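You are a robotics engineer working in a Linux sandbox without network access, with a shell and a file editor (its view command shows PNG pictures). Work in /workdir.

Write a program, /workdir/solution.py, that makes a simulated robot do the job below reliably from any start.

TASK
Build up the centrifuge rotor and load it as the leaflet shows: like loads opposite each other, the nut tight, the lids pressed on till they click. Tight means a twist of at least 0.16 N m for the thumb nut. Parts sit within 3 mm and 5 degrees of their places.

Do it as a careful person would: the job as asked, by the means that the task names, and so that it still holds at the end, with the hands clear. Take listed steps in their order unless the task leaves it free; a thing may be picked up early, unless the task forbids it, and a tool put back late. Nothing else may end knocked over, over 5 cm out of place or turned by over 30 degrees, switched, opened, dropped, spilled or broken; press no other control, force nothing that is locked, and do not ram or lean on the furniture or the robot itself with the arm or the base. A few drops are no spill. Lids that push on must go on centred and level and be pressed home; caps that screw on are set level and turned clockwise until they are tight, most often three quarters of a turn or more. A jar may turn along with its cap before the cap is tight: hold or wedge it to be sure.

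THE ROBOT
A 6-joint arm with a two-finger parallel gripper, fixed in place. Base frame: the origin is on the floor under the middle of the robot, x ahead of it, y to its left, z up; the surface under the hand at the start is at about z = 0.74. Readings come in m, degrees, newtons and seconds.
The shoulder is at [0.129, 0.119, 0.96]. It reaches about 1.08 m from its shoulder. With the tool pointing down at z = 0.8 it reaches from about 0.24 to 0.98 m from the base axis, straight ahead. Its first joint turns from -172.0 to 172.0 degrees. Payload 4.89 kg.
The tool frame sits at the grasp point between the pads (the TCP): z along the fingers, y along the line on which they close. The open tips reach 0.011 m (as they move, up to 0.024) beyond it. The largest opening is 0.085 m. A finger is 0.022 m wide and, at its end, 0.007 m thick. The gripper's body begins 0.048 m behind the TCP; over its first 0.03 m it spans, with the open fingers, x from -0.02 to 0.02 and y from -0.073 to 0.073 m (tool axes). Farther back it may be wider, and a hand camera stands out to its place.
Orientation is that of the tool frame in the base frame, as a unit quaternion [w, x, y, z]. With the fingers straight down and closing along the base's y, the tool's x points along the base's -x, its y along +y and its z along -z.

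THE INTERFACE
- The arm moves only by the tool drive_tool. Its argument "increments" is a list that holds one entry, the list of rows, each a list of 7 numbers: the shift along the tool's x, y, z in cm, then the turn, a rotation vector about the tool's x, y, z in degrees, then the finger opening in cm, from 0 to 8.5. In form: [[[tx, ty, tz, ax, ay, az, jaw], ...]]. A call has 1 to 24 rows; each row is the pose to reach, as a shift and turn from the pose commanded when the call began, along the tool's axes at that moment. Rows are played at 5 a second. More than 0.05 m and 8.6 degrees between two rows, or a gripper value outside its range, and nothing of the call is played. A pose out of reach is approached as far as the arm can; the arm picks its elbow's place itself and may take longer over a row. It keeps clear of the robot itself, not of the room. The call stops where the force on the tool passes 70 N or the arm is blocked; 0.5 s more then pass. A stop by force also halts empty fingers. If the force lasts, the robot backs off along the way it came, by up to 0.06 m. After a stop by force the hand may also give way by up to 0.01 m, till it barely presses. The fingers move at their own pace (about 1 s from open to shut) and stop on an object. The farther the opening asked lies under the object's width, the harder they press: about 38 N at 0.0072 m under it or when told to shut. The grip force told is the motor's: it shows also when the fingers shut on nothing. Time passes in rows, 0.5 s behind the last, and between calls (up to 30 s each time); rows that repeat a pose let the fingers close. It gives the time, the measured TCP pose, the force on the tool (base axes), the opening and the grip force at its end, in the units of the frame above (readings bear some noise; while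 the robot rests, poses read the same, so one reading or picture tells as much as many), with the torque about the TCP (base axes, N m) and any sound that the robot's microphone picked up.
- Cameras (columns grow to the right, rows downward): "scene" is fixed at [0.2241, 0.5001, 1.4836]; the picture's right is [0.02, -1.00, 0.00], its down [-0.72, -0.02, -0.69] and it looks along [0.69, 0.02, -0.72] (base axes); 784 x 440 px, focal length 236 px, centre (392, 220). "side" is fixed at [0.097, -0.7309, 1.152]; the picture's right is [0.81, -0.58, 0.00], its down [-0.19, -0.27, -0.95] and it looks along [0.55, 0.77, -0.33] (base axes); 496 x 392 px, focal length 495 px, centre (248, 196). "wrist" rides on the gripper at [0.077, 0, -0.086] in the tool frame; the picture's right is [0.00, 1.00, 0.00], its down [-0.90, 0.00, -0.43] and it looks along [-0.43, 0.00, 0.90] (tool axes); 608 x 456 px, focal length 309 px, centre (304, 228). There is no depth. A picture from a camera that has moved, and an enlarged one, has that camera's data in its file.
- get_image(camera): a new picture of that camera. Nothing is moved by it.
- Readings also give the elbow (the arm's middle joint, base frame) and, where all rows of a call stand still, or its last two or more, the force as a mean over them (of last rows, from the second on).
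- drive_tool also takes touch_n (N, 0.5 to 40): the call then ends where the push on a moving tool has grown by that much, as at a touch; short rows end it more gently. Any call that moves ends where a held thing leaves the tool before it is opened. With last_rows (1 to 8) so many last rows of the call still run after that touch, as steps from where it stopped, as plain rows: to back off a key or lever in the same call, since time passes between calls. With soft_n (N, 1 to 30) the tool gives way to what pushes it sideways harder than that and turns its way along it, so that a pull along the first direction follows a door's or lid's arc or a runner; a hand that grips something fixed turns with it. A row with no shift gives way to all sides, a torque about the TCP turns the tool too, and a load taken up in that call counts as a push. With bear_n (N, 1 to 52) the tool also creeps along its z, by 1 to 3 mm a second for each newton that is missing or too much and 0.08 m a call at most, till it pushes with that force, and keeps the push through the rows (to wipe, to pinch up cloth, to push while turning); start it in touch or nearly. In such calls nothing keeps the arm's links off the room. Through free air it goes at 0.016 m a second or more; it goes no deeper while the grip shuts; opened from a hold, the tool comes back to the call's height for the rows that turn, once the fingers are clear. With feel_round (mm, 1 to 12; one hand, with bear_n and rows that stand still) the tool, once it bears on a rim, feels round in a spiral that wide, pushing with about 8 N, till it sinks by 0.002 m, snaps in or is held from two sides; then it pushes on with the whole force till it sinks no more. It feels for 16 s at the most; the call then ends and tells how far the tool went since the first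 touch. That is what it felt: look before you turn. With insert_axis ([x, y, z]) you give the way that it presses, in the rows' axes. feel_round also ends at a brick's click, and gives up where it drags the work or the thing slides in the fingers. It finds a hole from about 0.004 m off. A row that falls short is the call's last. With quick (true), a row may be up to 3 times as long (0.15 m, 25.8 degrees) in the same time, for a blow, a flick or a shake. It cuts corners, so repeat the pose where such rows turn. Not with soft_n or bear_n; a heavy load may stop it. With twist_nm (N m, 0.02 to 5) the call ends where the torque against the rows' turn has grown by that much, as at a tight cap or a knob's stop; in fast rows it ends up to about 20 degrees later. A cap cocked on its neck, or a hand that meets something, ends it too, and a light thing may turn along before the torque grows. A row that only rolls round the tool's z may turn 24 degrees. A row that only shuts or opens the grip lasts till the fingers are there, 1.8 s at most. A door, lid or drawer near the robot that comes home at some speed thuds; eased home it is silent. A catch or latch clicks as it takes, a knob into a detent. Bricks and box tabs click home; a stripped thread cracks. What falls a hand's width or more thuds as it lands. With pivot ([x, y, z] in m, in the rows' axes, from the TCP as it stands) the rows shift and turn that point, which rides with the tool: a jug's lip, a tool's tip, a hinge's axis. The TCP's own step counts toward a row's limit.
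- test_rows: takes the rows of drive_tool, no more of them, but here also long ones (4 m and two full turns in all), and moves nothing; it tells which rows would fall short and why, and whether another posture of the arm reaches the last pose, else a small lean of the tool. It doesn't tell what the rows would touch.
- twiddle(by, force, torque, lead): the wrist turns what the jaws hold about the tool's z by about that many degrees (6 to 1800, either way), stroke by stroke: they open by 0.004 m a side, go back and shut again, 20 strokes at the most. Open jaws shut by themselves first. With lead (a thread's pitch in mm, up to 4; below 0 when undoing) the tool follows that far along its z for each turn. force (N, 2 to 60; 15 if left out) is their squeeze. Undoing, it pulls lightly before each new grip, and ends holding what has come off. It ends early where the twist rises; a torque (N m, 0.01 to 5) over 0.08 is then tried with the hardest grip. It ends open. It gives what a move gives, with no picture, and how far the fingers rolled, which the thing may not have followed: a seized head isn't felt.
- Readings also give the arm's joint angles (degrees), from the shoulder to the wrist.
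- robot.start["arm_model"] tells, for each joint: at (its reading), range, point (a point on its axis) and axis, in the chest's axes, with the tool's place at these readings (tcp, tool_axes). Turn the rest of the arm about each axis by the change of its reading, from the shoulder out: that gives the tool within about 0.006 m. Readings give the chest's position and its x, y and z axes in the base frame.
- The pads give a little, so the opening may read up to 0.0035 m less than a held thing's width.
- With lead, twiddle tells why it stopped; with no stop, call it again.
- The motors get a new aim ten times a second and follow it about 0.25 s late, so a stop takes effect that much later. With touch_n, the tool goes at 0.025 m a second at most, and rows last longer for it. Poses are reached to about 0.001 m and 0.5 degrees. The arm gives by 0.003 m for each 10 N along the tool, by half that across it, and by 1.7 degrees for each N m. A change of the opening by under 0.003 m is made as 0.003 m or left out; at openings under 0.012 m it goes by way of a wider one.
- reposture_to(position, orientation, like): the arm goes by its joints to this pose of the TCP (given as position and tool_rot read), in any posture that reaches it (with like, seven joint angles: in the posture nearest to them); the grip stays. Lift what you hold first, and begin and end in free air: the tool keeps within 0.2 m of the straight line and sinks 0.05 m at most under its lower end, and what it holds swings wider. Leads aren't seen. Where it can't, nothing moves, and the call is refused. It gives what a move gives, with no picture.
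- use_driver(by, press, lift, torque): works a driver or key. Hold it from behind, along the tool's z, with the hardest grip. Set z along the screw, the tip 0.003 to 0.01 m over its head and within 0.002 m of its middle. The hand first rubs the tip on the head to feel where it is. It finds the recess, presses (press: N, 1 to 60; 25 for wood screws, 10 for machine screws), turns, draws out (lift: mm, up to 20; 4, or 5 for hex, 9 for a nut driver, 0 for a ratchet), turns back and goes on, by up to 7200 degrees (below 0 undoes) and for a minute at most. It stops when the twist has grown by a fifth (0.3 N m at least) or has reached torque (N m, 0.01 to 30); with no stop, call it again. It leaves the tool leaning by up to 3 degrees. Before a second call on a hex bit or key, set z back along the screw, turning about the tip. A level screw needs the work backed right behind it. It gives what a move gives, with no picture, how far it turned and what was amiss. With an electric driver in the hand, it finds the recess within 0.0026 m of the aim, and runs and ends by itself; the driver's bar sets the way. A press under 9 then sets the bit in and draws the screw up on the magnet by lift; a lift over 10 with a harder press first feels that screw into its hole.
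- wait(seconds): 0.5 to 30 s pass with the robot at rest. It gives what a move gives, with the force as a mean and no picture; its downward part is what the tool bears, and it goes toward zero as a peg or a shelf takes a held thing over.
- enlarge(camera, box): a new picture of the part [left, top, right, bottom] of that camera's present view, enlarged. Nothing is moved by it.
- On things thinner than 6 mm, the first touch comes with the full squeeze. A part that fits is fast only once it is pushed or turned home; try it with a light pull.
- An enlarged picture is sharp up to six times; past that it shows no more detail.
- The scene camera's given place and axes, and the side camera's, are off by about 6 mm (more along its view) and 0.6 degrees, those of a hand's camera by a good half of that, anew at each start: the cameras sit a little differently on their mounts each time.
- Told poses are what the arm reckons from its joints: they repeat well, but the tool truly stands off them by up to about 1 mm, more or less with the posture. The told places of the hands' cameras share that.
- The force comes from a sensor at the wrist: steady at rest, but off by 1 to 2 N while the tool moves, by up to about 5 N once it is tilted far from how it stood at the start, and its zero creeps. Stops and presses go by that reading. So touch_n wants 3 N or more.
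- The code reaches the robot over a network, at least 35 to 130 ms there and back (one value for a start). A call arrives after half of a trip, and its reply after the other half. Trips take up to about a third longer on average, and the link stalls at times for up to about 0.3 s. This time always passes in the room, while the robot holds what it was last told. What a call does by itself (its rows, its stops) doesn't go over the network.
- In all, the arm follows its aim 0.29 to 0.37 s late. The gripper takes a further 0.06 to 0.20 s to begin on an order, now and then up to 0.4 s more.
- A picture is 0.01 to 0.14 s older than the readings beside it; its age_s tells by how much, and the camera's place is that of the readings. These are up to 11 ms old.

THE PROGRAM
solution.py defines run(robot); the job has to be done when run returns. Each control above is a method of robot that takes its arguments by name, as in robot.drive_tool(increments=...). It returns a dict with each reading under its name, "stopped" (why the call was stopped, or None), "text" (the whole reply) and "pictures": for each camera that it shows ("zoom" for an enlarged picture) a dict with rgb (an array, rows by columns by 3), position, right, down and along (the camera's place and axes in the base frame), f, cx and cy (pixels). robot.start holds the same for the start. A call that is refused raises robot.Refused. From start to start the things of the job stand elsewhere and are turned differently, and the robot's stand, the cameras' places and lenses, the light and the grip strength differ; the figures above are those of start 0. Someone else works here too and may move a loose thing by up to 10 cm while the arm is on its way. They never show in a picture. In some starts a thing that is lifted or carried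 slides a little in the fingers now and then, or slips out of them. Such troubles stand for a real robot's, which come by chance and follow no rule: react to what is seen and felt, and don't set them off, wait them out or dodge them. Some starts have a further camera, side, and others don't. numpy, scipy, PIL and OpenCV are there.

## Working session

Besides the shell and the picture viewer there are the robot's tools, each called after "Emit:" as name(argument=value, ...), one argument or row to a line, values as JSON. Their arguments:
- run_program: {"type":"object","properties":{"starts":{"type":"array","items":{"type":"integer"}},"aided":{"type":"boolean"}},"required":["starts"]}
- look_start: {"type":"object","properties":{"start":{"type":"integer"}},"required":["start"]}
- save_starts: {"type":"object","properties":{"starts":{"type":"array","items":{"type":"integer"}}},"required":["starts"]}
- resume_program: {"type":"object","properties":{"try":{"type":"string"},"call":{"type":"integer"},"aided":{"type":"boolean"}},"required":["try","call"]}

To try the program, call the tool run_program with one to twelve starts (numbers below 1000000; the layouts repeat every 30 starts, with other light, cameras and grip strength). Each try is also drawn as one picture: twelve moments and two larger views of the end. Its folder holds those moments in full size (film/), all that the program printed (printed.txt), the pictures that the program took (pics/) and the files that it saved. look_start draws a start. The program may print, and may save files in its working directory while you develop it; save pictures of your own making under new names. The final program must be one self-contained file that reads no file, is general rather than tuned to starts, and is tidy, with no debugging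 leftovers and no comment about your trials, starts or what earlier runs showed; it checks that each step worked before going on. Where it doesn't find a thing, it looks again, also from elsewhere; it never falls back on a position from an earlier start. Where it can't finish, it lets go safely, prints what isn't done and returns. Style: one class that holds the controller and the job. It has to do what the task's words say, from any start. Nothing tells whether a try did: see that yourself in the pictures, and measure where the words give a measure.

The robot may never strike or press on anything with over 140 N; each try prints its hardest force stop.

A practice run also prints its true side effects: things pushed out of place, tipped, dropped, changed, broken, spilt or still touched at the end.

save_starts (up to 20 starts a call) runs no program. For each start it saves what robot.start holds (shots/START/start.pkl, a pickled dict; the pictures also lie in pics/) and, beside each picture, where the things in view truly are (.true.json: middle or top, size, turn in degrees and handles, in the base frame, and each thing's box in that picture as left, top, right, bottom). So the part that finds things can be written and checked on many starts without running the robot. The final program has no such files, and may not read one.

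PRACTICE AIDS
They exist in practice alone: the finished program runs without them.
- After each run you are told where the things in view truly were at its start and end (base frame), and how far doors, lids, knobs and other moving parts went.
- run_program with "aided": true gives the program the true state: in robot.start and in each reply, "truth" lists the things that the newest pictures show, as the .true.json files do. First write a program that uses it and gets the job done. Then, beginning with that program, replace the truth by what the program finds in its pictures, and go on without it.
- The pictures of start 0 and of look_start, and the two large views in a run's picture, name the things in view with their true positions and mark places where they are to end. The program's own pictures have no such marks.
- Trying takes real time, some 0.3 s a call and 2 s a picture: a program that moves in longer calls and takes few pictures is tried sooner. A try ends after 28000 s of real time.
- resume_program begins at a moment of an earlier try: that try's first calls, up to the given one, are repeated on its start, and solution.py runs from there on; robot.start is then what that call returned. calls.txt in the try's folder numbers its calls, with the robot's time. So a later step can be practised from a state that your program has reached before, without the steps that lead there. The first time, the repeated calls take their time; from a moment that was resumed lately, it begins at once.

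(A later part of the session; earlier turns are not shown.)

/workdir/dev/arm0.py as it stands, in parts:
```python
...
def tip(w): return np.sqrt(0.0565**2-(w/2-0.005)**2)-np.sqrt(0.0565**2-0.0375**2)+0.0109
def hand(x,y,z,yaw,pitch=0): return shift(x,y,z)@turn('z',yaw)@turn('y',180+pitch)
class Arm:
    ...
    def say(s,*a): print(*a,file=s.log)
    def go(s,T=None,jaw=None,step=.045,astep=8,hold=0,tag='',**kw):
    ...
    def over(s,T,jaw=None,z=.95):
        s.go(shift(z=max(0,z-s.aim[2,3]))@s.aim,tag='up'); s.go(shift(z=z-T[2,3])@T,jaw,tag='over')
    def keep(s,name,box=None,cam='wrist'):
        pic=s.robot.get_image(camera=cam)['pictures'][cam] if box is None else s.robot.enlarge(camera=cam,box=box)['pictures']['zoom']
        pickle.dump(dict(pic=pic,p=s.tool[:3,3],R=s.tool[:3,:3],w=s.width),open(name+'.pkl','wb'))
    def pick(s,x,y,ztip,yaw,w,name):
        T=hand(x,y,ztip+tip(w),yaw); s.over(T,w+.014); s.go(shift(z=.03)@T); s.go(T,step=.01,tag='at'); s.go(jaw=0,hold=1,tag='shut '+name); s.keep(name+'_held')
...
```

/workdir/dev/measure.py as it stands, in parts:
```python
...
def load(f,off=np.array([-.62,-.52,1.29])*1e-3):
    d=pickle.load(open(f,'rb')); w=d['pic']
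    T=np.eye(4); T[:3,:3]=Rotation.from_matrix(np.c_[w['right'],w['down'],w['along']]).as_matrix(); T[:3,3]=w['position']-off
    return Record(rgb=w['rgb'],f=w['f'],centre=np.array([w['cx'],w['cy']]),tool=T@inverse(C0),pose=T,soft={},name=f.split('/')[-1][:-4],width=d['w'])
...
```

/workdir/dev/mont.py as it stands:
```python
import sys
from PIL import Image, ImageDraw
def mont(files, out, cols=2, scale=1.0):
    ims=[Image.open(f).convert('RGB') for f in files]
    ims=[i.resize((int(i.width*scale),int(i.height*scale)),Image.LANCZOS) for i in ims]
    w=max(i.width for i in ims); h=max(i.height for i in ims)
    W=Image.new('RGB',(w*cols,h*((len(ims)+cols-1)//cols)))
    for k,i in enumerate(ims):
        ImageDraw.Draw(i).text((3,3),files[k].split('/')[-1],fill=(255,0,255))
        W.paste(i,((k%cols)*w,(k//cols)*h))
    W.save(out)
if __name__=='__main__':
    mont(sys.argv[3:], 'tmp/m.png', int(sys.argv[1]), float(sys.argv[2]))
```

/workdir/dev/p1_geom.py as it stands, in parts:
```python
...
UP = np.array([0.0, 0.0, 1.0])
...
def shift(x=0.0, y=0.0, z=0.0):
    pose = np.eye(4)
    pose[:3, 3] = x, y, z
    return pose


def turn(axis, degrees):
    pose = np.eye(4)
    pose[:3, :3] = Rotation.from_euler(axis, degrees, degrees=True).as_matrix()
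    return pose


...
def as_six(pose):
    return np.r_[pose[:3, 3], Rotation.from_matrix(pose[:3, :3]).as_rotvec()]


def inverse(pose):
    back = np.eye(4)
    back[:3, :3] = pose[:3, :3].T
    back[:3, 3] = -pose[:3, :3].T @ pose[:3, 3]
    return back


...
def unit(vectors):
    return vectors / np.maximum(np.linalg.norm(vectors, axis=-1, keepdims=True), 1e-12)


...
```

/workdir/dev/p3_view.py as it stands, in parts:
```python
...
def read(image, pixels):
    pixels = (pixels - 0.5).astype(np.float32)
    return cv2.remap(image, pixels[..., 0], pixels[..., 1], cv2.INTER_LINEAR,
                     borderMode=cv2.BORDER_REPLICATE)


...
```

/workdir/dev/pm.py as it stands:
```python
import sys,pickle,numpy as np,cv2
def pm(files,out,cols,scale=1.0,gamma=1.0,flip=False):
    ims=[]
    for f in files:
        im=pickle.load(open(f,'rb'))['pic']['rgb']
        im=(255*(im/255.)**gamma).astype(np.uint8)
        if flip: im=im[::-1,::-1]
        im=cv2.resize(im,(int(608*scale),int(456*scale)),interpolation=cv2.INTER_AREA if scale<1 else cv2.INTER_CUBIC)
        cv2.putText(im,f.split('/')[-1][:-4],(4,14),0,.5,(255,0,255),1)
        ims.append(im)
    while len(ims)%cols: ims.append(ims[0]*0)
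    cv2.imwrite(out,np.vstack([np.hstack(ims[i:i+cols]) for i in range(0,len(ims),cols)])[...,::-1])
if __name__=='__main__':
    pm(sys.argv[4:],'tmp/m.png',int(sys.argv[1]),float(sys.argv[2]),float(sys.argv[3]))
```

View /workdir/tmp/m.png

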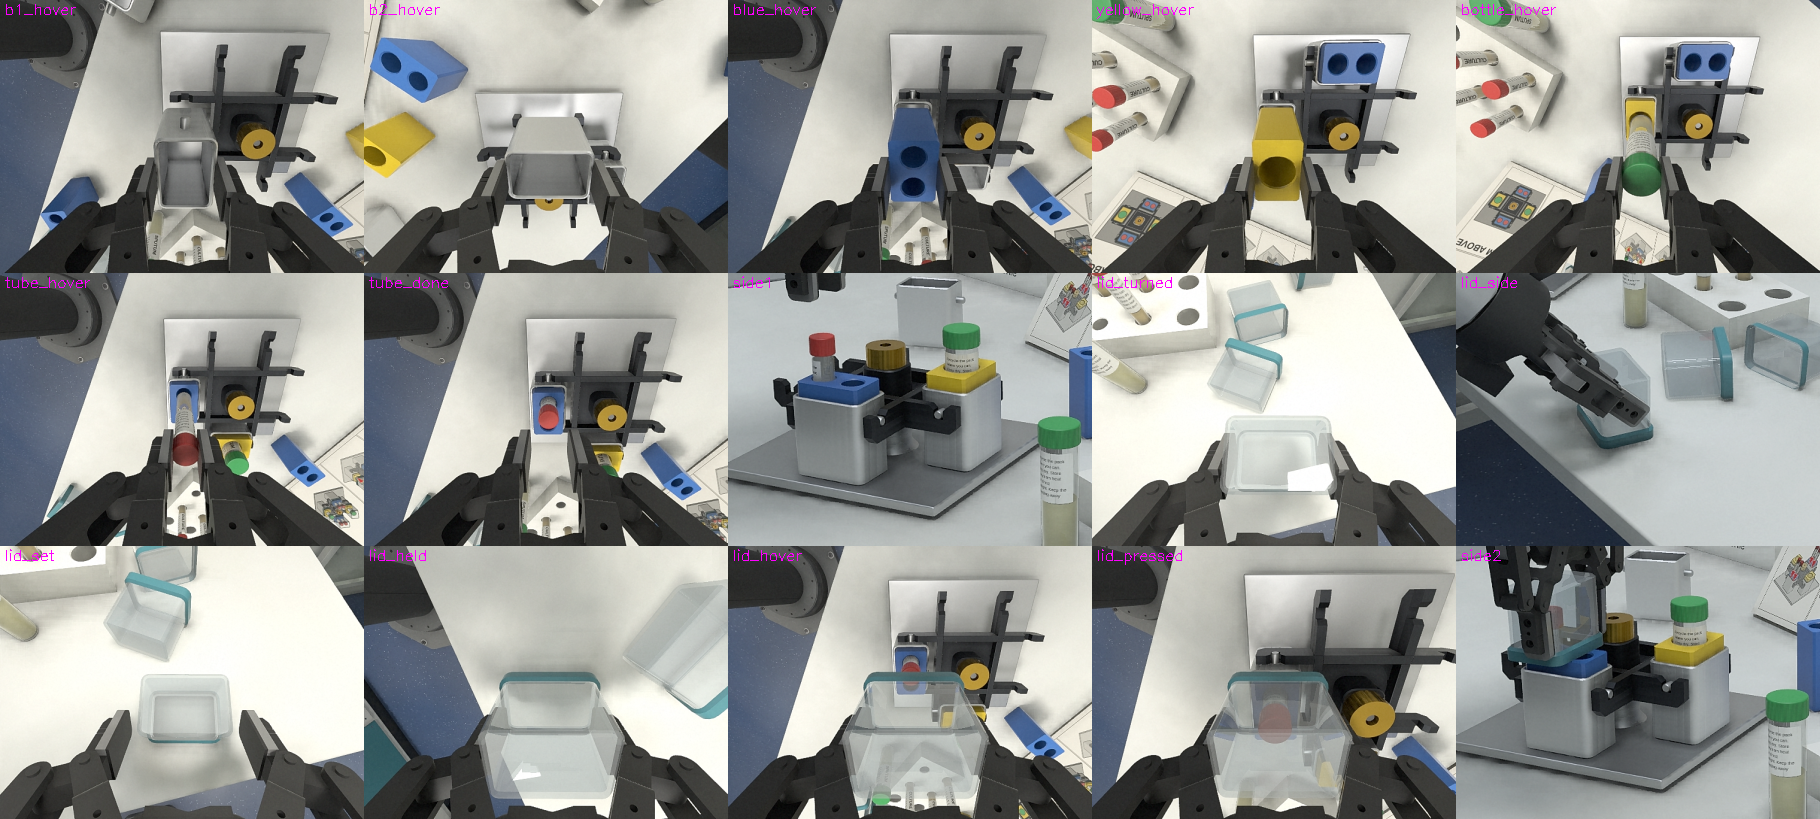

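```bash
cd /workdir; R=$(ls -d runs/*|tail -1); grep -A7 "^lid down" $R/log.txt | cut -c1-220; python3 -c "
import pickle,numpy as np
for n in ['lid_set','lid_held','lid_hover','b1_hover']:
    d=pickle.load(open('$R/'+n+'.pkl','rb')); print(n,d['p'],d['R'].round(2).tolist())"; python3 dev/mont.py 3 0.7 $R/film/{09,10,11}*.png
```

```text
lid down t 368.9 z 0.7779 err [-0.5  0.6  3.7] [ 0.11 -0.18 -0.1 ] f [ 2.   0.9 -1.6] [-0.05, -0.05, -0.09] w 0.0595 37.0 stopped in row 6: the force on the tool  {}
 t 370.5 z 0.7779 err [-0.1  0.   0. ] [0. 0. 0.] f [ 1.9  0.6 -1.8] [-0.01, -0.02, -0.08] w 0.0752 0.0  {'mean force': [1.93, 0.84, -1.77]}
 t 371.4 z 0.794 err [ 26.   -6.3 -26.5] [0. 0. 0.] f [ 2.1  0.7 -2.3] [-0.03, -0.04, -0.11] w 0.0752 0.0  {'out of reach, approached as far as the arm can': "row 1 (row 1: the arm would meet the robot's body; short by 0
up t 372.4 z 0.7958 err [  26.1   -6.2 -154.2] [0. 0. 0.] f [ 1.6  0.8 -2.3] [-0.03, -0.1, -0.11] w 0.0756 0.1  {'out of reach, approached as far as the arm can': "row 1 (row 1: the arm would meet the robot's body; short
over t 376.3 z 0.7973 err [  25.8   -5.9 -152.7] [0.02 0.16 0.01] f [-0.6 -0.4  3.2] [0.01, -0.22, -0.01] w 0.0598 17.2  {}
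 t 377.4 z 0.7637 err [ 27.7  -8.7 -59.1] [ 0.5   0.11 -0.22] f [-0.5 -0.1  1.3] [0.06, -0.18, 0.03] w 0.064 35.9 stopped in row 3: the force on the tool  {'stops so far': '1, the hardest at 70 N'}
at t 379.1 z 0.7927 err [ 0.3  0.4 -0.1] [ 0.16 -0.02  0.43] f [-0.3  0.  -0.4] [0.02, -0.05, 0.0] w 0.064 35.8  {'stops so far': '1, the hardest at 70 N'}
shut lid t 380.1 z 0.7926 err [ 0.4  0.5 -0.2] [ 0.16 -0.02  0.43] f [-0.4 -0.2 -0.2] [0.05, -0.06, 0.01] w 0.064 35.7  {'mean force': [-0.32, -0.27, -0.55], 'stops so far': '1, the hardest at 70 N'}
lid_set [ 0.4392 -0.1953  0.794 ] [[0.69, -0.22, 0.69], [-0.16, -0.98, -0.15], [0.7, -0.0, -0.71]]
lid_held [ 0.4604 -0.1995  0.7926] [[0.23, 0.97, -0.0], [0.97, -0.23, 0.0], [-0.0, -0.0, -1.0]]
lid_hover [0.5313 0.1457 0.9253] [[-0.48, 0.88, -0.0], [0.88, 0.48, -0.0], [-0.0, -0.0, -1.0]]
b1_hover [0.5311 0.1447 0.8959] [[-0.49, 0.87, -0.0], [0.87, 0.49, -0.0], [-0.0, -0.0, -1.0]]
```

View /workdir/tmp/m.png

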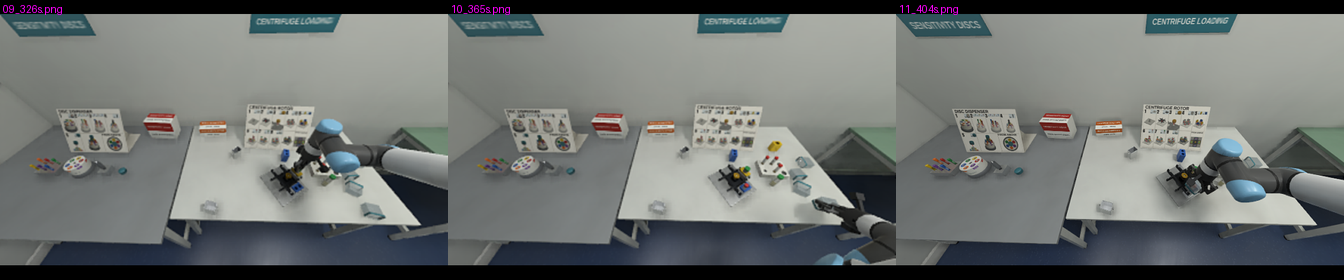

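```bash
cd /workdir; grep -n -E " 3(49|50|51)\." runs/008_start0/calls.txt; cat > dev/e6.py <<'EOF'
def run(robot):
    a=Arm(robot)
    S=shift(.58804,.17694,.74)@turn('z',28.69)
    A=(S@shift(-.066))[:3,3]
    L=shift(.4182,-.19936,.76328)@turn('z',77.19)@turn('x',92.54)
    G=shift(z=.033)@turn('z',90)@turn('y',225)@shift(z=.012-tip(.06))
    T=L@G; a.over(T@shift(z=-.06),.075); a.go(T@shift(z=-.06)); a.go(T,step=.01,touch_n=6); a.go(jaw=0,hold=1)
    a.go(shift(z=.2)@a.aim)
    U=shift(.58,.42,.74)@turn('z',120)
    a.go(shift(z=.2)@U@G); a.go(shift(z=.02)@U@G); a.go(shift(z=-.004)@U@G,step=.002,touch_n=4,tag='lid down')
    a.go(jaw=.075,hold=1); a.go(a.aim@shift(z=-.06)); a.keep('lid_set')
    a.pick(.58,.42,.74+.030,120-180,.042,'lid')
    T=hand(A[0],A[1],.74+.078+.030+tip(.042),28.69-90); a.over(T,z=.98); a.go(shift(z=.055)@T); a.keep('lid_hover')
    a.go(shift(z=.002)@T,step=.004,touch_n=6,tag='lid insert')
    for k in range(14):
        a.go(shift(z=-.0015)@a.aim,hold=1,tag='press %d'%k)
        if a.f[2]>38: break
    a.keep('lid_pressed'); a.keep('side2',[130,150,260,250],'side')
    a.go(shift(z=.012)@a.aim,step=.003,tag='back');a.go(shift(z=.003)@a.aim,step=.003,tag='pull')
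    a.go(shift(z=-.003)@a.aim,step=.003,tag='back')
    a.go(jaw=.055,hold=1); a.go(shift(z=.06)@a.aim); a.keep('lid_done'); a.keep('side3',[130,150,260,250],'side')
    T=hand(.45,-.3,.95,0); a.over(T)
    for T in [hand(.3,-.1,.8,0,-45),hand(1.1,0,.8,0),hand(.6,0,.9,170)]:
        d=as_six(inverse(a.aim)@T); r=robot.test_rows(increments=[[[*map(float,d[:3]*100),*map(float,np.degrees(d[3:])),5.0]]]); a.say(r)
EOF
cat dev/p1_geom.py dev/arm0.py dev/e6.py > solution.py
```

```text
128:128 349.8 s drive_tool
129:129 349.8 s get_image
130:130 349.9 s enlarge
131:131 350.8 s drive_tool
```

Emit:
resume_program(
  try="008_start0",
  call=128,
)

```text
start 0: the program ran to its end; ended at 417 s after 48 calls; force stops 0; side effects: none; picture: runs/009_start0/film.png
truly, at the start (base frame, m): rotor stand middle [0.588, 0.177, 0.787], turned 29.0 degrees; centrifuge rotor middle [0.604, 0.607, 0.758], turned 131.0 degrees; rotor bucket middle [0.421, 0.241, 0.773], turned -91.0 degrees; tube adapter middle [0.762, 0.128, 0.776], turned -11.0 degrees; culture tube middle [0.655, -0.031, 0.795], turned -95.0 degrees; culture tube middle [0.651, -0.081, 0.795], turned -95.0 degrees; rotor bucket middle [0.564, 0.382, 0.773], turned -93.0 degrees; tube adapter middle [0.452, -0.057, 0.776], turned 128.0 degrees; culture tube middle [0.707, -0.035, 0.795], turned -95.0 degrees; culture tube middle [0.703, -0.085, 0.795], turned -95.0 degrees; rotor bucket middle [0.783, 0.442, 0.773], turned -52.0 degrees; tube adapter middle [0.777, 0.236, 0.776], turned -21.0 degrees; specimen bottle middle [0.469, -0.32, 0.79], turned -103.0 degrees; rotor bucket middle [0.439, 0.58, 0.773], turned -103.0 degrees; tube adapter middle [0.845, -0.176, 0.776], turned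 89.0 degrees; specimen bottle middle [0.586, -0.052, 0.79], turned -108.0 degrees
truly, at the end (base frame, m): rotor stand middle [0.588, 0.177, 0.787], turned 29.0 degrees; centrifuge rotor middle [0.588, 0.177, 0.804], turned 119.0 degrees; rotor bucket middle [0.62, 0.119, 0.785], turned 29.0 degrees; tube adapter middle [0.762, 0.128, 0.776], turned -11.0 degrees; culture tube middle [0.526, 0.155, 0.812], turned -156.0 degrees; culture tube middle [0.651, -0.081, 0.795], turned -95.0 degrees; rotor bucket middle [0.531, 0.145, 0.784], turned -61.0 degrees; tube adapter middle [0.531, 0.144, 0.792], turned 119.0 degrees; culture tube middle [0.707, -0.035, 0.795], turned -95.0 degrees; culture tube middle [0.703, -0.085, 0.795], turned -95.0 degrees; rotor bucket middle [0.783, 0.442, 0.773], turned -52.0 degrees; tube adapter middle [0.619, 0.119, 0.792], turned 29.0 degrees; specimen bottle middle [0.62, 0.118, 0.812], turned -74.0 degrees; rotor bucket middle [0.439, 0.58, 0.773], turned -103.0 degrees; tube adapter middle [0.845, -0.176, 0.776], turned 89.0 degrees; specimen bottle middle [0.586, -0.052, 0.79], turned -108.0 degrees
```

```bash
cd /workdir; R=$(ls -d runs/*|tail -1); grep -vE "^(up|over| t|at t|hover)" $R/log.txt | sed 's/stopped in row/S/; s/: the force on the t.*ch//; s/{.mean force.: /m/' | cut -c1-420; python3 dev/pm.py 3 0.8 0.8 $R/{lid_set,lid_hover,lid_pressed,side2,lid_done,side3}.pkl
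```

```text
lid down t 371.8 z 0.7842 err [-42.9 -71.3  10. ] [ 0.83 -9.    3.93] f [-1.1  0.1  0.2] [-0.02, -0.18, -0.09] w 0.0595 37.6 S 11: the force on the tool {}
shut lid t 384.6 z 0.7929 err [-0.1  2.1  0.1] [-0.06 -0.1   0.  ] f [-0.8  0.1 -0.1] [-0.02, -0.13, 0.02] w 0.0 26.2  m[-0.7, -0.17, 0.08]}
lid insert t 392.7 z 0.8862 err [-0.6  2.5 13.4] [-0.1   0.06  0.18] f [-0.4 -0.3  0.9] [0.07, -0.05, 0.02] w 0.0 26.2 S 13: the force on the tool {}
press 0 t 393.8 z 0.8861 err [ 0.  -0.5  1.4] [-0.04  0.16  0.  ] f [-1.4  1.2  5.1] [0.11, 0.0, 0.03] w 0.0 27.9  {}
press 1 t 394.9 z 0.886 err [ 0.2 -0.3  2.8] [-0.04  0.16  0.  ] f [-1.6  0.7  6.7] [0.07, -0.03, 0.02] w 0.0 27.8  {}
press 2 t 396.0 z 0.8859 err [ 0.5 -0.1  4.2] [-0.1   0.06 -0.  ] f [-1.7  0.4  9.8] [0.09, 0.03, 0.02] w 0.0 27.9  {}
press 3 t 397.1 z 0.8857 err [0.3 0.  5.5] [-0.26  0.02 -0.  ] f [-1.6  0.2 14.3] [0.07, 0.01, 0.02] w 0.0 27.1  {}
press 4 t 398.1 z 0.8857 err [ 0.3 -0.5  7. ] [-0.3   0.18 -0.06] f [-2.   1.6 17.1] [0.15, 0.04, 0.03] w 0.0 27.9  {}
press 5 t 399.2 z 0.8856 err [ 0.7 -0.2  8.4] [-0.26  0.02 -0.  ] f [-2.   0.6 21.3] [0.12, 0.09, 0.03] w 0.0 28.0  {}
press 6 t 400.3 z 0.8856 err [ 1.1 -0.   9.9] [-0.26  0.02 -0.  ] f [-2.5  0.2 23.8] [0.14, 0.1, 0.02] w 0.0 28.1  {}
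press 7 t 401.5 z 0.8856 err [ 1.4  0.1 11.4] [-0.35  0.08 -0.06] f [-3.6  0.4 26.5] [0.12, 0.08, 0.03] w 0.0 28.1  {}
press 8 t 402.6 z 0.8855 err [ 1.2 -0.3 12.8] [-0.45  0.14 -0.06] f [-3.1  1.5 31.1] [0.23, 0.13, 0.01] w 0.0 28.0  {}
press 9 t 403.7 z 0.8855 err [ 1.6 -0.  14.3] [-0.45  0.14 -0.06] f [-4.5  0.5 33.8] [0.17, 0.16, 0.04] w 0.0 28.3  {}
press 10 t 404.8 z 0.8854 err [ 1.6  0.1 15.7] [-0.51  0.04 -0.06] f [-4.2  0.3 38.2] [0.21, 0.19, 0.03] w 0.0 28.0  {}
back t 406.4 z 0.8858 err [ 0.9 -0.3  4.1] [-0.16 -0.04 -0.  ] f [-0.9 -0.1 10.1] [0.05, -0.06, 0.03] w 0.0 27.5  {}
pull t 407.5 z 0.8859 err [-0.  -0.4  1.2] [-0.16 -0.04 -0.  ] f [0.3 0.  3.2] [0.01, -0.02, 0.02] w 0.0 26.1  {}
back t 408.6 z 0.8856 err [ 0.3 -0.5  3.9] [-0.16 -0.04 -0.  ] f [-0.2  0.1  9.2] [0.05, -0.04, 0.02] w 0.0 28.1  {}
{'stopped': None, 'text': "would fall short: row 1 (row 1: the arm would meet the robot's body; short by 0.111 m and 17.0 degrees; no clear posture reaches the last pose from here; it does with the tool turned by [0.0, 30.0, 0.0] degrees about the base axes)", 'would fall short': "row 1 (row 1: the arm would meet the robot's body; short by 0.111 m and 17.0 degrees; no clear posture reaches the last pose from here; it
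{'stopped': None, 'text': 'would fall short: row 1 (row 1: joint 3 at its end (1 is at the shoulder); short by 0.136 m and 0.0 degrees; no clear posture reaches the last pose from here)', 'would fall short': 'row 1 (row 1: joint 3 at its end (1 is at the shoulder); short by 0.136 m and 0.0 degrees; no clear posture reaches the last pose from here)', 'pictures': {}}
{'stopped': None, 'text': 'would fall short: row 1 (row 1: joint 6 at its end (1 is at the shoulder); short by 0.017 m and 11.0 degrees; another posture of the arm reaches the last pose)', 'would fall short': 'row 1 (row 1: joint 6 at its end (1 is at the shoulder); short by 0.017 m and 11.0 degrees; another posture of the arm reaches the last pose)', 'pictures': {}}
```

```bash
cd /workdir; cat > dev/p4_arm.py <<'EOF'

# ---------------------------------------------------------------- the arm and its hand

def hand_at(x, y, z, yaw, lean=0.0):
    """The tool pointing down, turned by yaw and leaning about its closing axis."""
    return shift(x, y, z) @ turn('z', yaw) @ turn('y', 180 + lean)


def measure_arm(start):
    """The link lengths and joint ranges, from the arm's own model."""
    model = start['arm_model']
    base, shoulder, _, elbow, wrist, knuckle, flange = np.array(model['point'])
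    side, reach, spin = np.array(model['axis'])[[1, 5, 6]]
    centre = knuckle + reach * ((flange - knuckle) @ reach)
    return Record(foot=base + start['chest position'], side=(knuckle - base) @ side,
                  upper=np.linalg.norm(np.cross(elbow - shoulder, side)),
                  fore=np.linalg.norm(np.cross(wrist - elbow, side)),
                  wrist=np.linalg.norm(centre - knuckle), hand=(model['tcp'] - centre) @ spin,
                  limits=np.delete(np.array(model['range']), 2, axis=0))


def posture(arm, tool):
    """Joint angles and link points for a tool pose, elbow up; None if it is out of reach."""
    centre = tool[:3, 3] - arm.hand * tool[:3, 2] - arm.foot
    radius = np.hypot(*centre[:2])
    if radius < arm.side + 0.05:
        return None
    swing = np.arctan2(centre[1], centre[0]) - np.arcsin(arm.side / radius)
    out = np.array([np.cos(swing), np.sin(swing), 0.0])
    side = np.array([-out[1], out[0], 0.0])
    link = unit(np.cross(tool[:3, 2], side))
    wrist = centre - arm.wrist * link
    bend = ((wrist @ out) ** 2 + wrist[2] ** 2 - arm.upper ** 2 - arm.fore ** 2) / (2 * arm.upper * arm.fore)
    if abs(bend) > 1:
        return None
    bend = np.arccos(bend)
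    lift = np.arctan2(wrist @ out, wrist[2]) - np.arctan2(arm.fore * np.sin(bend),
                                                          arm.upper + arm.fore * np.cos(bend))
    angles = np.degrees([swing, lift, bend, lift + bend + np.arctan2(link[2], link @ out),
                         np.arccos(np.clip(tool[:3, 2] @ side, -1, 1)),
                         np.arctan2(link @ tool[:3, 1], -link @ tool[:3, 0])])
    if (angles < arm.limits[:, 0] + 8).any() or (angles > arm.limits[:, 1] - 6).any():
        return None
    elbow = arm.upper * (np.sin(lift) * out + np.cos(lift) * UP)
    return Record(angles=angles, links=arm.foot + np.array([elbow, wrist - arm.side * side, wrist, centre]))

EOF
cat > tmp/a.py <<'EOF'
import pickle,glob
exec(open('dev/p1_geom.py').read()); exec(open('dev/p4_arm.py').read())
for s in (0,5,27): print(measure_arm(pickle.load(open(f'shots/{s}/start.pkl','rb'))).__dict__ | {'limits':0})
arm=measure_arm(pickle.load(open('shots/0/start.pkl','rb')))
import os
for f in sorted(glob.glob('runs/004_start0/cal*.pkl'))[:10]:
    d=pickle.load(open(f,'rb')); T=np.eye(4); T[:3,:3]=d['R']; T[:3,3]=d['p']; q=posture(arm,T)
    print(np.delete(d['j'],2), None if q is None else q.angles.round(1), round(os.path.getmtime(f)%1000,1))
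EOF
python3 tmp/a.py; for f in runs/007_start0/*.pkl runs/008_start0/{b1_held,b2_held,blue_held,lid_pressed}.pkl; do stat -c '%y %n' $f | cut -c12-19,36-; done | sort
```

```text
{'foot': array([0.06, 0.  , 0.96]), 'side': np.float64(0.13397797999999997), 'upper': np.float64(0.42496148313984405), 'fore': np.float64(0.391992630224961), 'wrist': np.float64(0.10005800423731236), 'hand': np.float64(0.2420300296805732), 'limits': 0}
{'foot': array([ 6.000e-02, -1.000e-04,  9.599e-01]), 'side': np.float64(0.13404122999999998), 'upper': np.float64(0.4250345765690124), 'fore': np.float64(0.39196949560984984), 'wrist': np.float64(0.09999093704478951), 'hand': np.float64(0.24199051687671566), 'limits': 0}
{'foot': array([0.06  , 0.    , 0.9598]), 'side': np.float64(0.13401945999999998), 'upper': np.float64(0.4249700522757555), 'fore': np.float64(0.3920425353554688), 'wrist': np.float64(0.09993616316353325), 'hand': np.float64(0.24201026851615806), 'limits': 0}
[ -3.5  10.   92.  102.1  90.   -3.5] [ -3.5  10.   92.  102.1  90.   -3.5] 180.8
[ -3.9  12.  108.9 145.9  88.2  -3.5] [ -3.9  12.  108.8 145.7  88.3  -3.4] 184.3
[-17.   18.9  92.5 122.6  73.5 -55.6] [-17.1  18.8  92.6 122.6  73.4 -55.6] 187.3
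[ 10.4  25.1  84.3 122.7 105.3  48.6] [ 10.4  25.1  84.2 122.5 105.3  48.6] 191.9
[-2.  27.1 61.8 88.7 80.1 88. ] [-2.  27.1 61.8 88.8 80.1 88.1] 195.3
[ -7.3  12.3  82.8 111.   78.3 144.2] [ -7.3  12.3  82.8 111.   78.2 144.2] 199.5
[-11.8  33.2  46.2  62.   71.4  45.3] [-11.8  33.2  46.1  62.   71.4  45.2] 205.0
[-3.8 56.3  2.2 33.8 88.2  3.7] None 209.2
[ -3.6  26.7  62.6  89.9 100.1 -93.9] [ -3.6  26.7  62.7  89.9 100.1 -93.9] 214.9
[   0.6   14.2   80.9  112.6   99.9 -150.9] [   0.6   14.2   80.8  112.5   99.8 -150.9] 218.3
09:33:07 runs/007_start0/rotor_held.pkl
09:33:17 runs/007_start0/rotor_hover.pkl
09:33:28 runs/007_start0/rotor_done.pkl
09:33:36 runs/007_start0/nut_held.pkl
09:33:44 runs/007_start0/nut_hover.pkl
09:36:46 runs/007_start0/nut_done.pkl
09:36:48 runs/007_start0/nut_up.pkl
09:36:49 runs/007_start0/nut_side.pkl
09:43:56 runs/008_start0/b1_held.pkl
09:44:24 runs/008_start0/b2_held.pkl
09:44:57 runs/008_start0/blue_held.pkl
09:48:19 runs/008_start0/lid_pressed.pkl
```

```bash
cd /workdir; ls; ls dev; cat dev/p1_geom.py dev/p3_view.py dev/p4_arm.py
```

```text
dev
pics
runs
shots
solution.py
start0
tmp
arm0.py
base.py
cal0.py
cal1.py
e1.py
e2.py
e3.py
e4.py
e5.py
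e6.py
fing.py
measure.py
mont.py
p1_geom.py
p3_view.py
p4_arm.py
pm.py
rect.py
import itertools
from types import SimpleNamespace as Record

import cv2
import numpy as np
from scipy import ndimage
from scipy.spatial.transform import Rotation

MM = 0.001
UP = np.array([0.0, 0.0, 1.0])


# ---------------------------------------------------------------- poses (4 x 4 matrices, metres)

def shift(x=0.0, y=0.0, z=0.0):
    pose = np.eye(4)
    pose[:3, 3] = x, y, z
    return pose


def turn(axis, degrees):
    pose = np.eye(4)
    pose[:3, :3] = Rotation.from_euler(axis, degrees, degrees=True).as_matrix()
    return pose


def nudge(six):
    """The pose of a shift and a rotation vector."""
    pose = shift(*six[:3])
    pose[:3, :3] = Rotation.from_rotvec(six[3:]).as_matrix()
    return pose


def as_six(pose):
    return np.r_[pose[:3, 3], Rotation.from_matrix(pose[:3, :3]).as_rotvec()]


def inverse(pose):
    back = np.eye(4)
    back[:3, :3] = pose[:3, :3].T
    back[:3, 3] = -pose[:3, :3].T @ pose[:3, 3]
    return back


def carry(pose, points):
    return np.asarray(points) @ pose[:3, :3].T + pose[:3, 3]


def unit(vectors):
    return vectors / np.maximum(np.linalg.norm(vectors, axis=-1, keepdims=True), 1e-12)


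def heading(vector):
    return np.degrees(np.arctan2(vector[1], vector[0]))


def wrap(degrees, period=360.0):
    return (degrees + period / 2) % period - period / 2


# ---------------------------------------------------------------- shapes (given in millimetres)

def ring(z, half_x, half_y=None, radius=None, facets=6):
    """A level rectangle with rounded corners, or a circle if only half_x is given."""
    if half_y is None:
        angle = np.arange(32) * np.pi / 16
        return np.c_[half_x * np.cos(angle), half_x * np.sin(angle), np.full(32, z)]
    points = []
    for k, (sx, sy) in enumerate([(1, 1), (-1, 1), (-1, -1), (1, -1)]):
        for angle in (k + np.linspace(0, 1, facets + 1)) * np.pi / 2:
            points.append([sx * (half_x - radius) + radius * np.cos(angle),
                           sy * (half_y - radius) + radius * np.sin(angle), z])
    return np.array(points)


def loft(rings, pose=np.eye(4), spacing=2.0, skip=()):
    """Samples the edges of a surface that runs through the rings, but for the rings in skip.

    Each row holds a point, the edge's direction, the normals of the two faces that meet there,
    and whether the edge is sharp; the others only show as outline.
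    """
    rings = np.array(rings, float) * MM
    following = np.roll(rings, -1, axis=1)
    sides = unit(np.cross(following[:-1] - rings[:-1], rings[1:] - rings[:-1]))
    caps = np.broadcast_to(UP, sides[:1].shape)
    faces = np.concatenate([-caps, sides, caps])
    rows = []

    def sample(start, end, one, other):
        length = np.linalg.norm(end - start)
        count = int(length / (spacing * MM) + 0.63) or 1
        for t in (np.arange(count) + 0.5) / count:
            rows.append([*(start + t * (end - start)), *((end - start) / length),
                         *one, *other, one @ other < 0.9])

    for k, i in np.ndindex(rings.shape[:2]):
        if k not in skip:
            sample(rings[k, i], following[k, i], faces[k, i], faces[k + 1, i])
        if k < len(sides) and np.linalg.norm(rings[k + 1, i] - rings[k, i]) > 2.6 * MM:
            sample(rings[k, i], rings[k + 1, i], sides[k, i - 1], sides[k, i])
    return moved(np.array(rows), pose)


def moved(edges, pose):
    edges = edges.copy()
    edges[:, :12] = (edges[:, :12].reshape(-1, 4, 3) @ pose[:3, :3].T).reshape(-1, 12)
    edges[:, :3] += pose[:3, 3]
    return edges


def block(x, y, z, pose=np.eye(4)):
    """A box as its pose and half sizes; each extent is a (low, high) pair or a half size."""
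    low, high = np.array([e if np.ndim(e) else (-e, e) for e in (x, y, z)], float).T * MM
    return pose @ shift(*(low + high) / 2), (high - low) / 2


def placed(blocks, pose):
    return [(pose @ where, half) for where, half in blocks]


def behind(points, eye, blocks, grow=-0.3 * MM):
    """Which points the blocks hide from the eye."""
    if not blocks or not len(points):
        return np.zeros(len(points), bool)
    poses = np.array([where for where, _ in blocks])
    halves = np.array([half for _, half in blocks])[:, None] + grow
    start = (points[None] - poses[:, None, :3, 3]) @ poses[:, :3, :3]
    way = (eye - points)[None] @ poses[:, :3, :3] + 1e-12
    one, other = (-halves - start) / way, (halves - start) / way
    enter, leave = np.minimum(one, other).max(2), np.maximum(one, other).min(2)
    return ((enter < leave) & (leave > 0) & (enter < 1)).any(0)


# ---------------------------------------------------------------- pictures

def project(view, points):
    local = carry(inverse(view.pose), points)
    depth = np.maximum(local[..., 2], 1e-3)
    return view.f * local[..., :2] / depth[..., None] + view.centre, depth


def rays(view, pixels):
    flat = (np.asarray(pixels, float) - view.centre) / view.f
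    return np.concatenate([flat, np.ones(flat.shape[:-1] + (1,))], -1) @ view.pose[:3, :3].T


def on_level(view, pixels, z):
    """Where the pixels' rays meet the height z."""
    way = rays(view, pixels)
    return view.pose[:3, 3] + way * ((z - view.pose[2, 3]) / way[..., 2])[..., None]


def softened(view, sigma):
    level = max(-1, int(round(2 * np.log2(sigma))))
    if level not in view.soft:
        view.soft[level] = cv2.GaussianBlur(view.rgb.astype(np.float32), (0, 0), 2 ** (level / 2))
    return view.soft[level]


def read(image, pixels):
    pixels = (pixels - 0.5).astype(np.float32)
    return cv2.remap(image, pixels[..., 0], pixels[..., 1], cv2.INTER_LINEAR,
                     borderMode=cv2.BORDER_REPLICATE)


def in_frame(view, pixels, margin=3):
    return ((pixels > margin) & (pixels < np.array(view.rgb.shape[1::-1]) - margin)).all(-1)


def showing(view, shape, pose, others=()):
    """Indices of the shape's edge samples that the view should show."""
    edges = shape.edges
    eye = carry(inverse(pose), view.pose[:3, 3])
    sight = unit(eye - edges[:, :3])
    one, other = (sight * edges[:, 6:9]).sum(1), (sight * edges[:, 9:12]).sum(1)
    outline = one * other < 0
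    crease = (edges[:, 12] > 0) & (np.minimum(one, other) > 0)
    end_on = np.abs((sight * edges[:, 3:6]).sum(1)) > 0.97
    index = np.flatnonzero((outline | crease) & ~end_on)
    index = index[~behind(edges[index, :3], eye, shape.solid)]
    points = carry(pose, edges[index, :3])
    return index[in_frame(view, project(view, points)[0])
                 & ~behind(points, view.pose[:3, 3], list(others), 0.7 * MM)]


def match_edges(view, edges, reach):
    """Looks across each edge sample, as far as reach (m), for a step in the picture.

    Gives the pixels, their normals, the step's offset along them, its weight, and the
    metres to a pixel.
    """
    pixels, depth = project(view, edges[:, :3])
    along = unit(project(view, edges[:, :3] + 1e-4 * edges[:, 3:6])[0] - pixels)
    across = along[:, ::-1] * [1, -1]
    scale = depth / view.f
    span = max(reach / np.median(scale), 2.0)
    step = max(span / 7, 0.6)
    offsets = np.arange(-10, 11) * step
    image = softened(view, max(0.8 * step, 0.8))
    line = pixels[:, None] + offsets[:, None] * across[:, None]
    profile = sum(read(image, line + k * 1.5 * step * along[:, None]) for k in (-1, 0, 1)) / 3
    slope = np.sqrt(((profile[:, 2:] - profile[:, :-2]) ** 2).mean(2))
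    before, middle, after = slope[:, :-2], slope[:, 1:-1], slope[:, 2:]
    peak = (middle >= before) & (middle > after)
    place = offsets[2:-2] + step * 0.5 * (before - after) / np.minimum(before - 2 * middle + after, -1e-6)
    strength = peak * middle ** 2 / (middle ** 2 + 25)
    best = (strength * middle ** 0.3 * np.exp(-np.minimum((place / span) ** 2, 9))).argmax(1)
    rows = np.arange(len(best))
    weight = strength[rows, best]
    return pixels, across, np.where(weight > 0, place[rows, best], span), weight, scale


# ---------------------------------------------------------------- the arm and its hand

def hand_at(x, y, z, yaw, lean=0.0):
    """The tool pointing down, turned by yaw and leaning about its closing axis."""
    return shift(x, y, z) @ turn('z', yaw) @ turn('y', 180 + lean)


def measure_arm(start):
    """The link lengths and joint ranges, from the arm's own model."""
    model = start['arm_model']
    base, shoulder, _, elbow, wrist, knuckle, flange = np.array(model['point'])
    side, reach, spin = np.array(model['axis'])[[1, 5, 6]]
    centre = knuckle + reach * ((flange - knuckle) @ reach)
    return Record(foot=base + start['chest position'], side=(knuckle - base) @ side,
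                  upper=np.linalg.norm(np.cross(elbow - shoulder, side)),
                  fore=np.linalg.norm(np.cross(wrist - elbow, side)),
                  wrist=np.linalg.norm(centre - knuckle), hand=(model['tcp'] - centre) @ spin,
                  limits=np.delete(np.array(model['range']), 2, axis=0))


def posture(arm, tool):
    """Joint angles and link points for a tool pose, elbow up; None if it is out of reach."""
    centre = tool[:3, 3] - arm.hand * tool[:3, 2] - arm.foot
    radius = np.hypot(*centre[:2])
    if radius < arm.side + 0.05:
        return None
    swing = np.arctan2(centre[1], centre[0]) - np.arcsin(arm.side / radius)
    out = np.array([np.cos(swing), np.sin(swing), 0.0])
    side = np.array([-out[1], out[0], 0.0])
    link = unit(np.cross(tool[:3, 2], side))
    wrist = centre - arm.wrist * link
    bend = ((wrist @ out) ** 2 + wrist[2] ** 2 - arm.upper ** 2 - arm.fore ** 2) / (2 * arm.upper * arm.fore)
    if abs(bend) > 1:
        return None
    bend = np.arccos(bend)
    lift = np.arctan2(wrist @ out, wrist[2]) - np.arctan2(arm.fore * np.sin(bend),
                                                          arm.upper + arm.fore * np.cos(bend))
    angles = np.degrees([swing, lift, bend, lift + bend + np.arctan2(link[2], link @ out),
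                         np.arccos(np.clip(tool[:3, 2] @ side, -1, 1)),
                         np.arctan2(link @ tool[:3, 1], -link @ tool[:3, 0])])
    if (angles < arm.limits[:, 0] + 8).any() or (angles > arm.limits[:, 1] - 6).any():
        return None
    elbow = arm.upper * (np.sin(lift) * out + np.cos(lift) * UP)
    return Record(angles=angles, links=arm.foot + np.array([elbow, wrist - arm.side * side, wrist, centre]))
```

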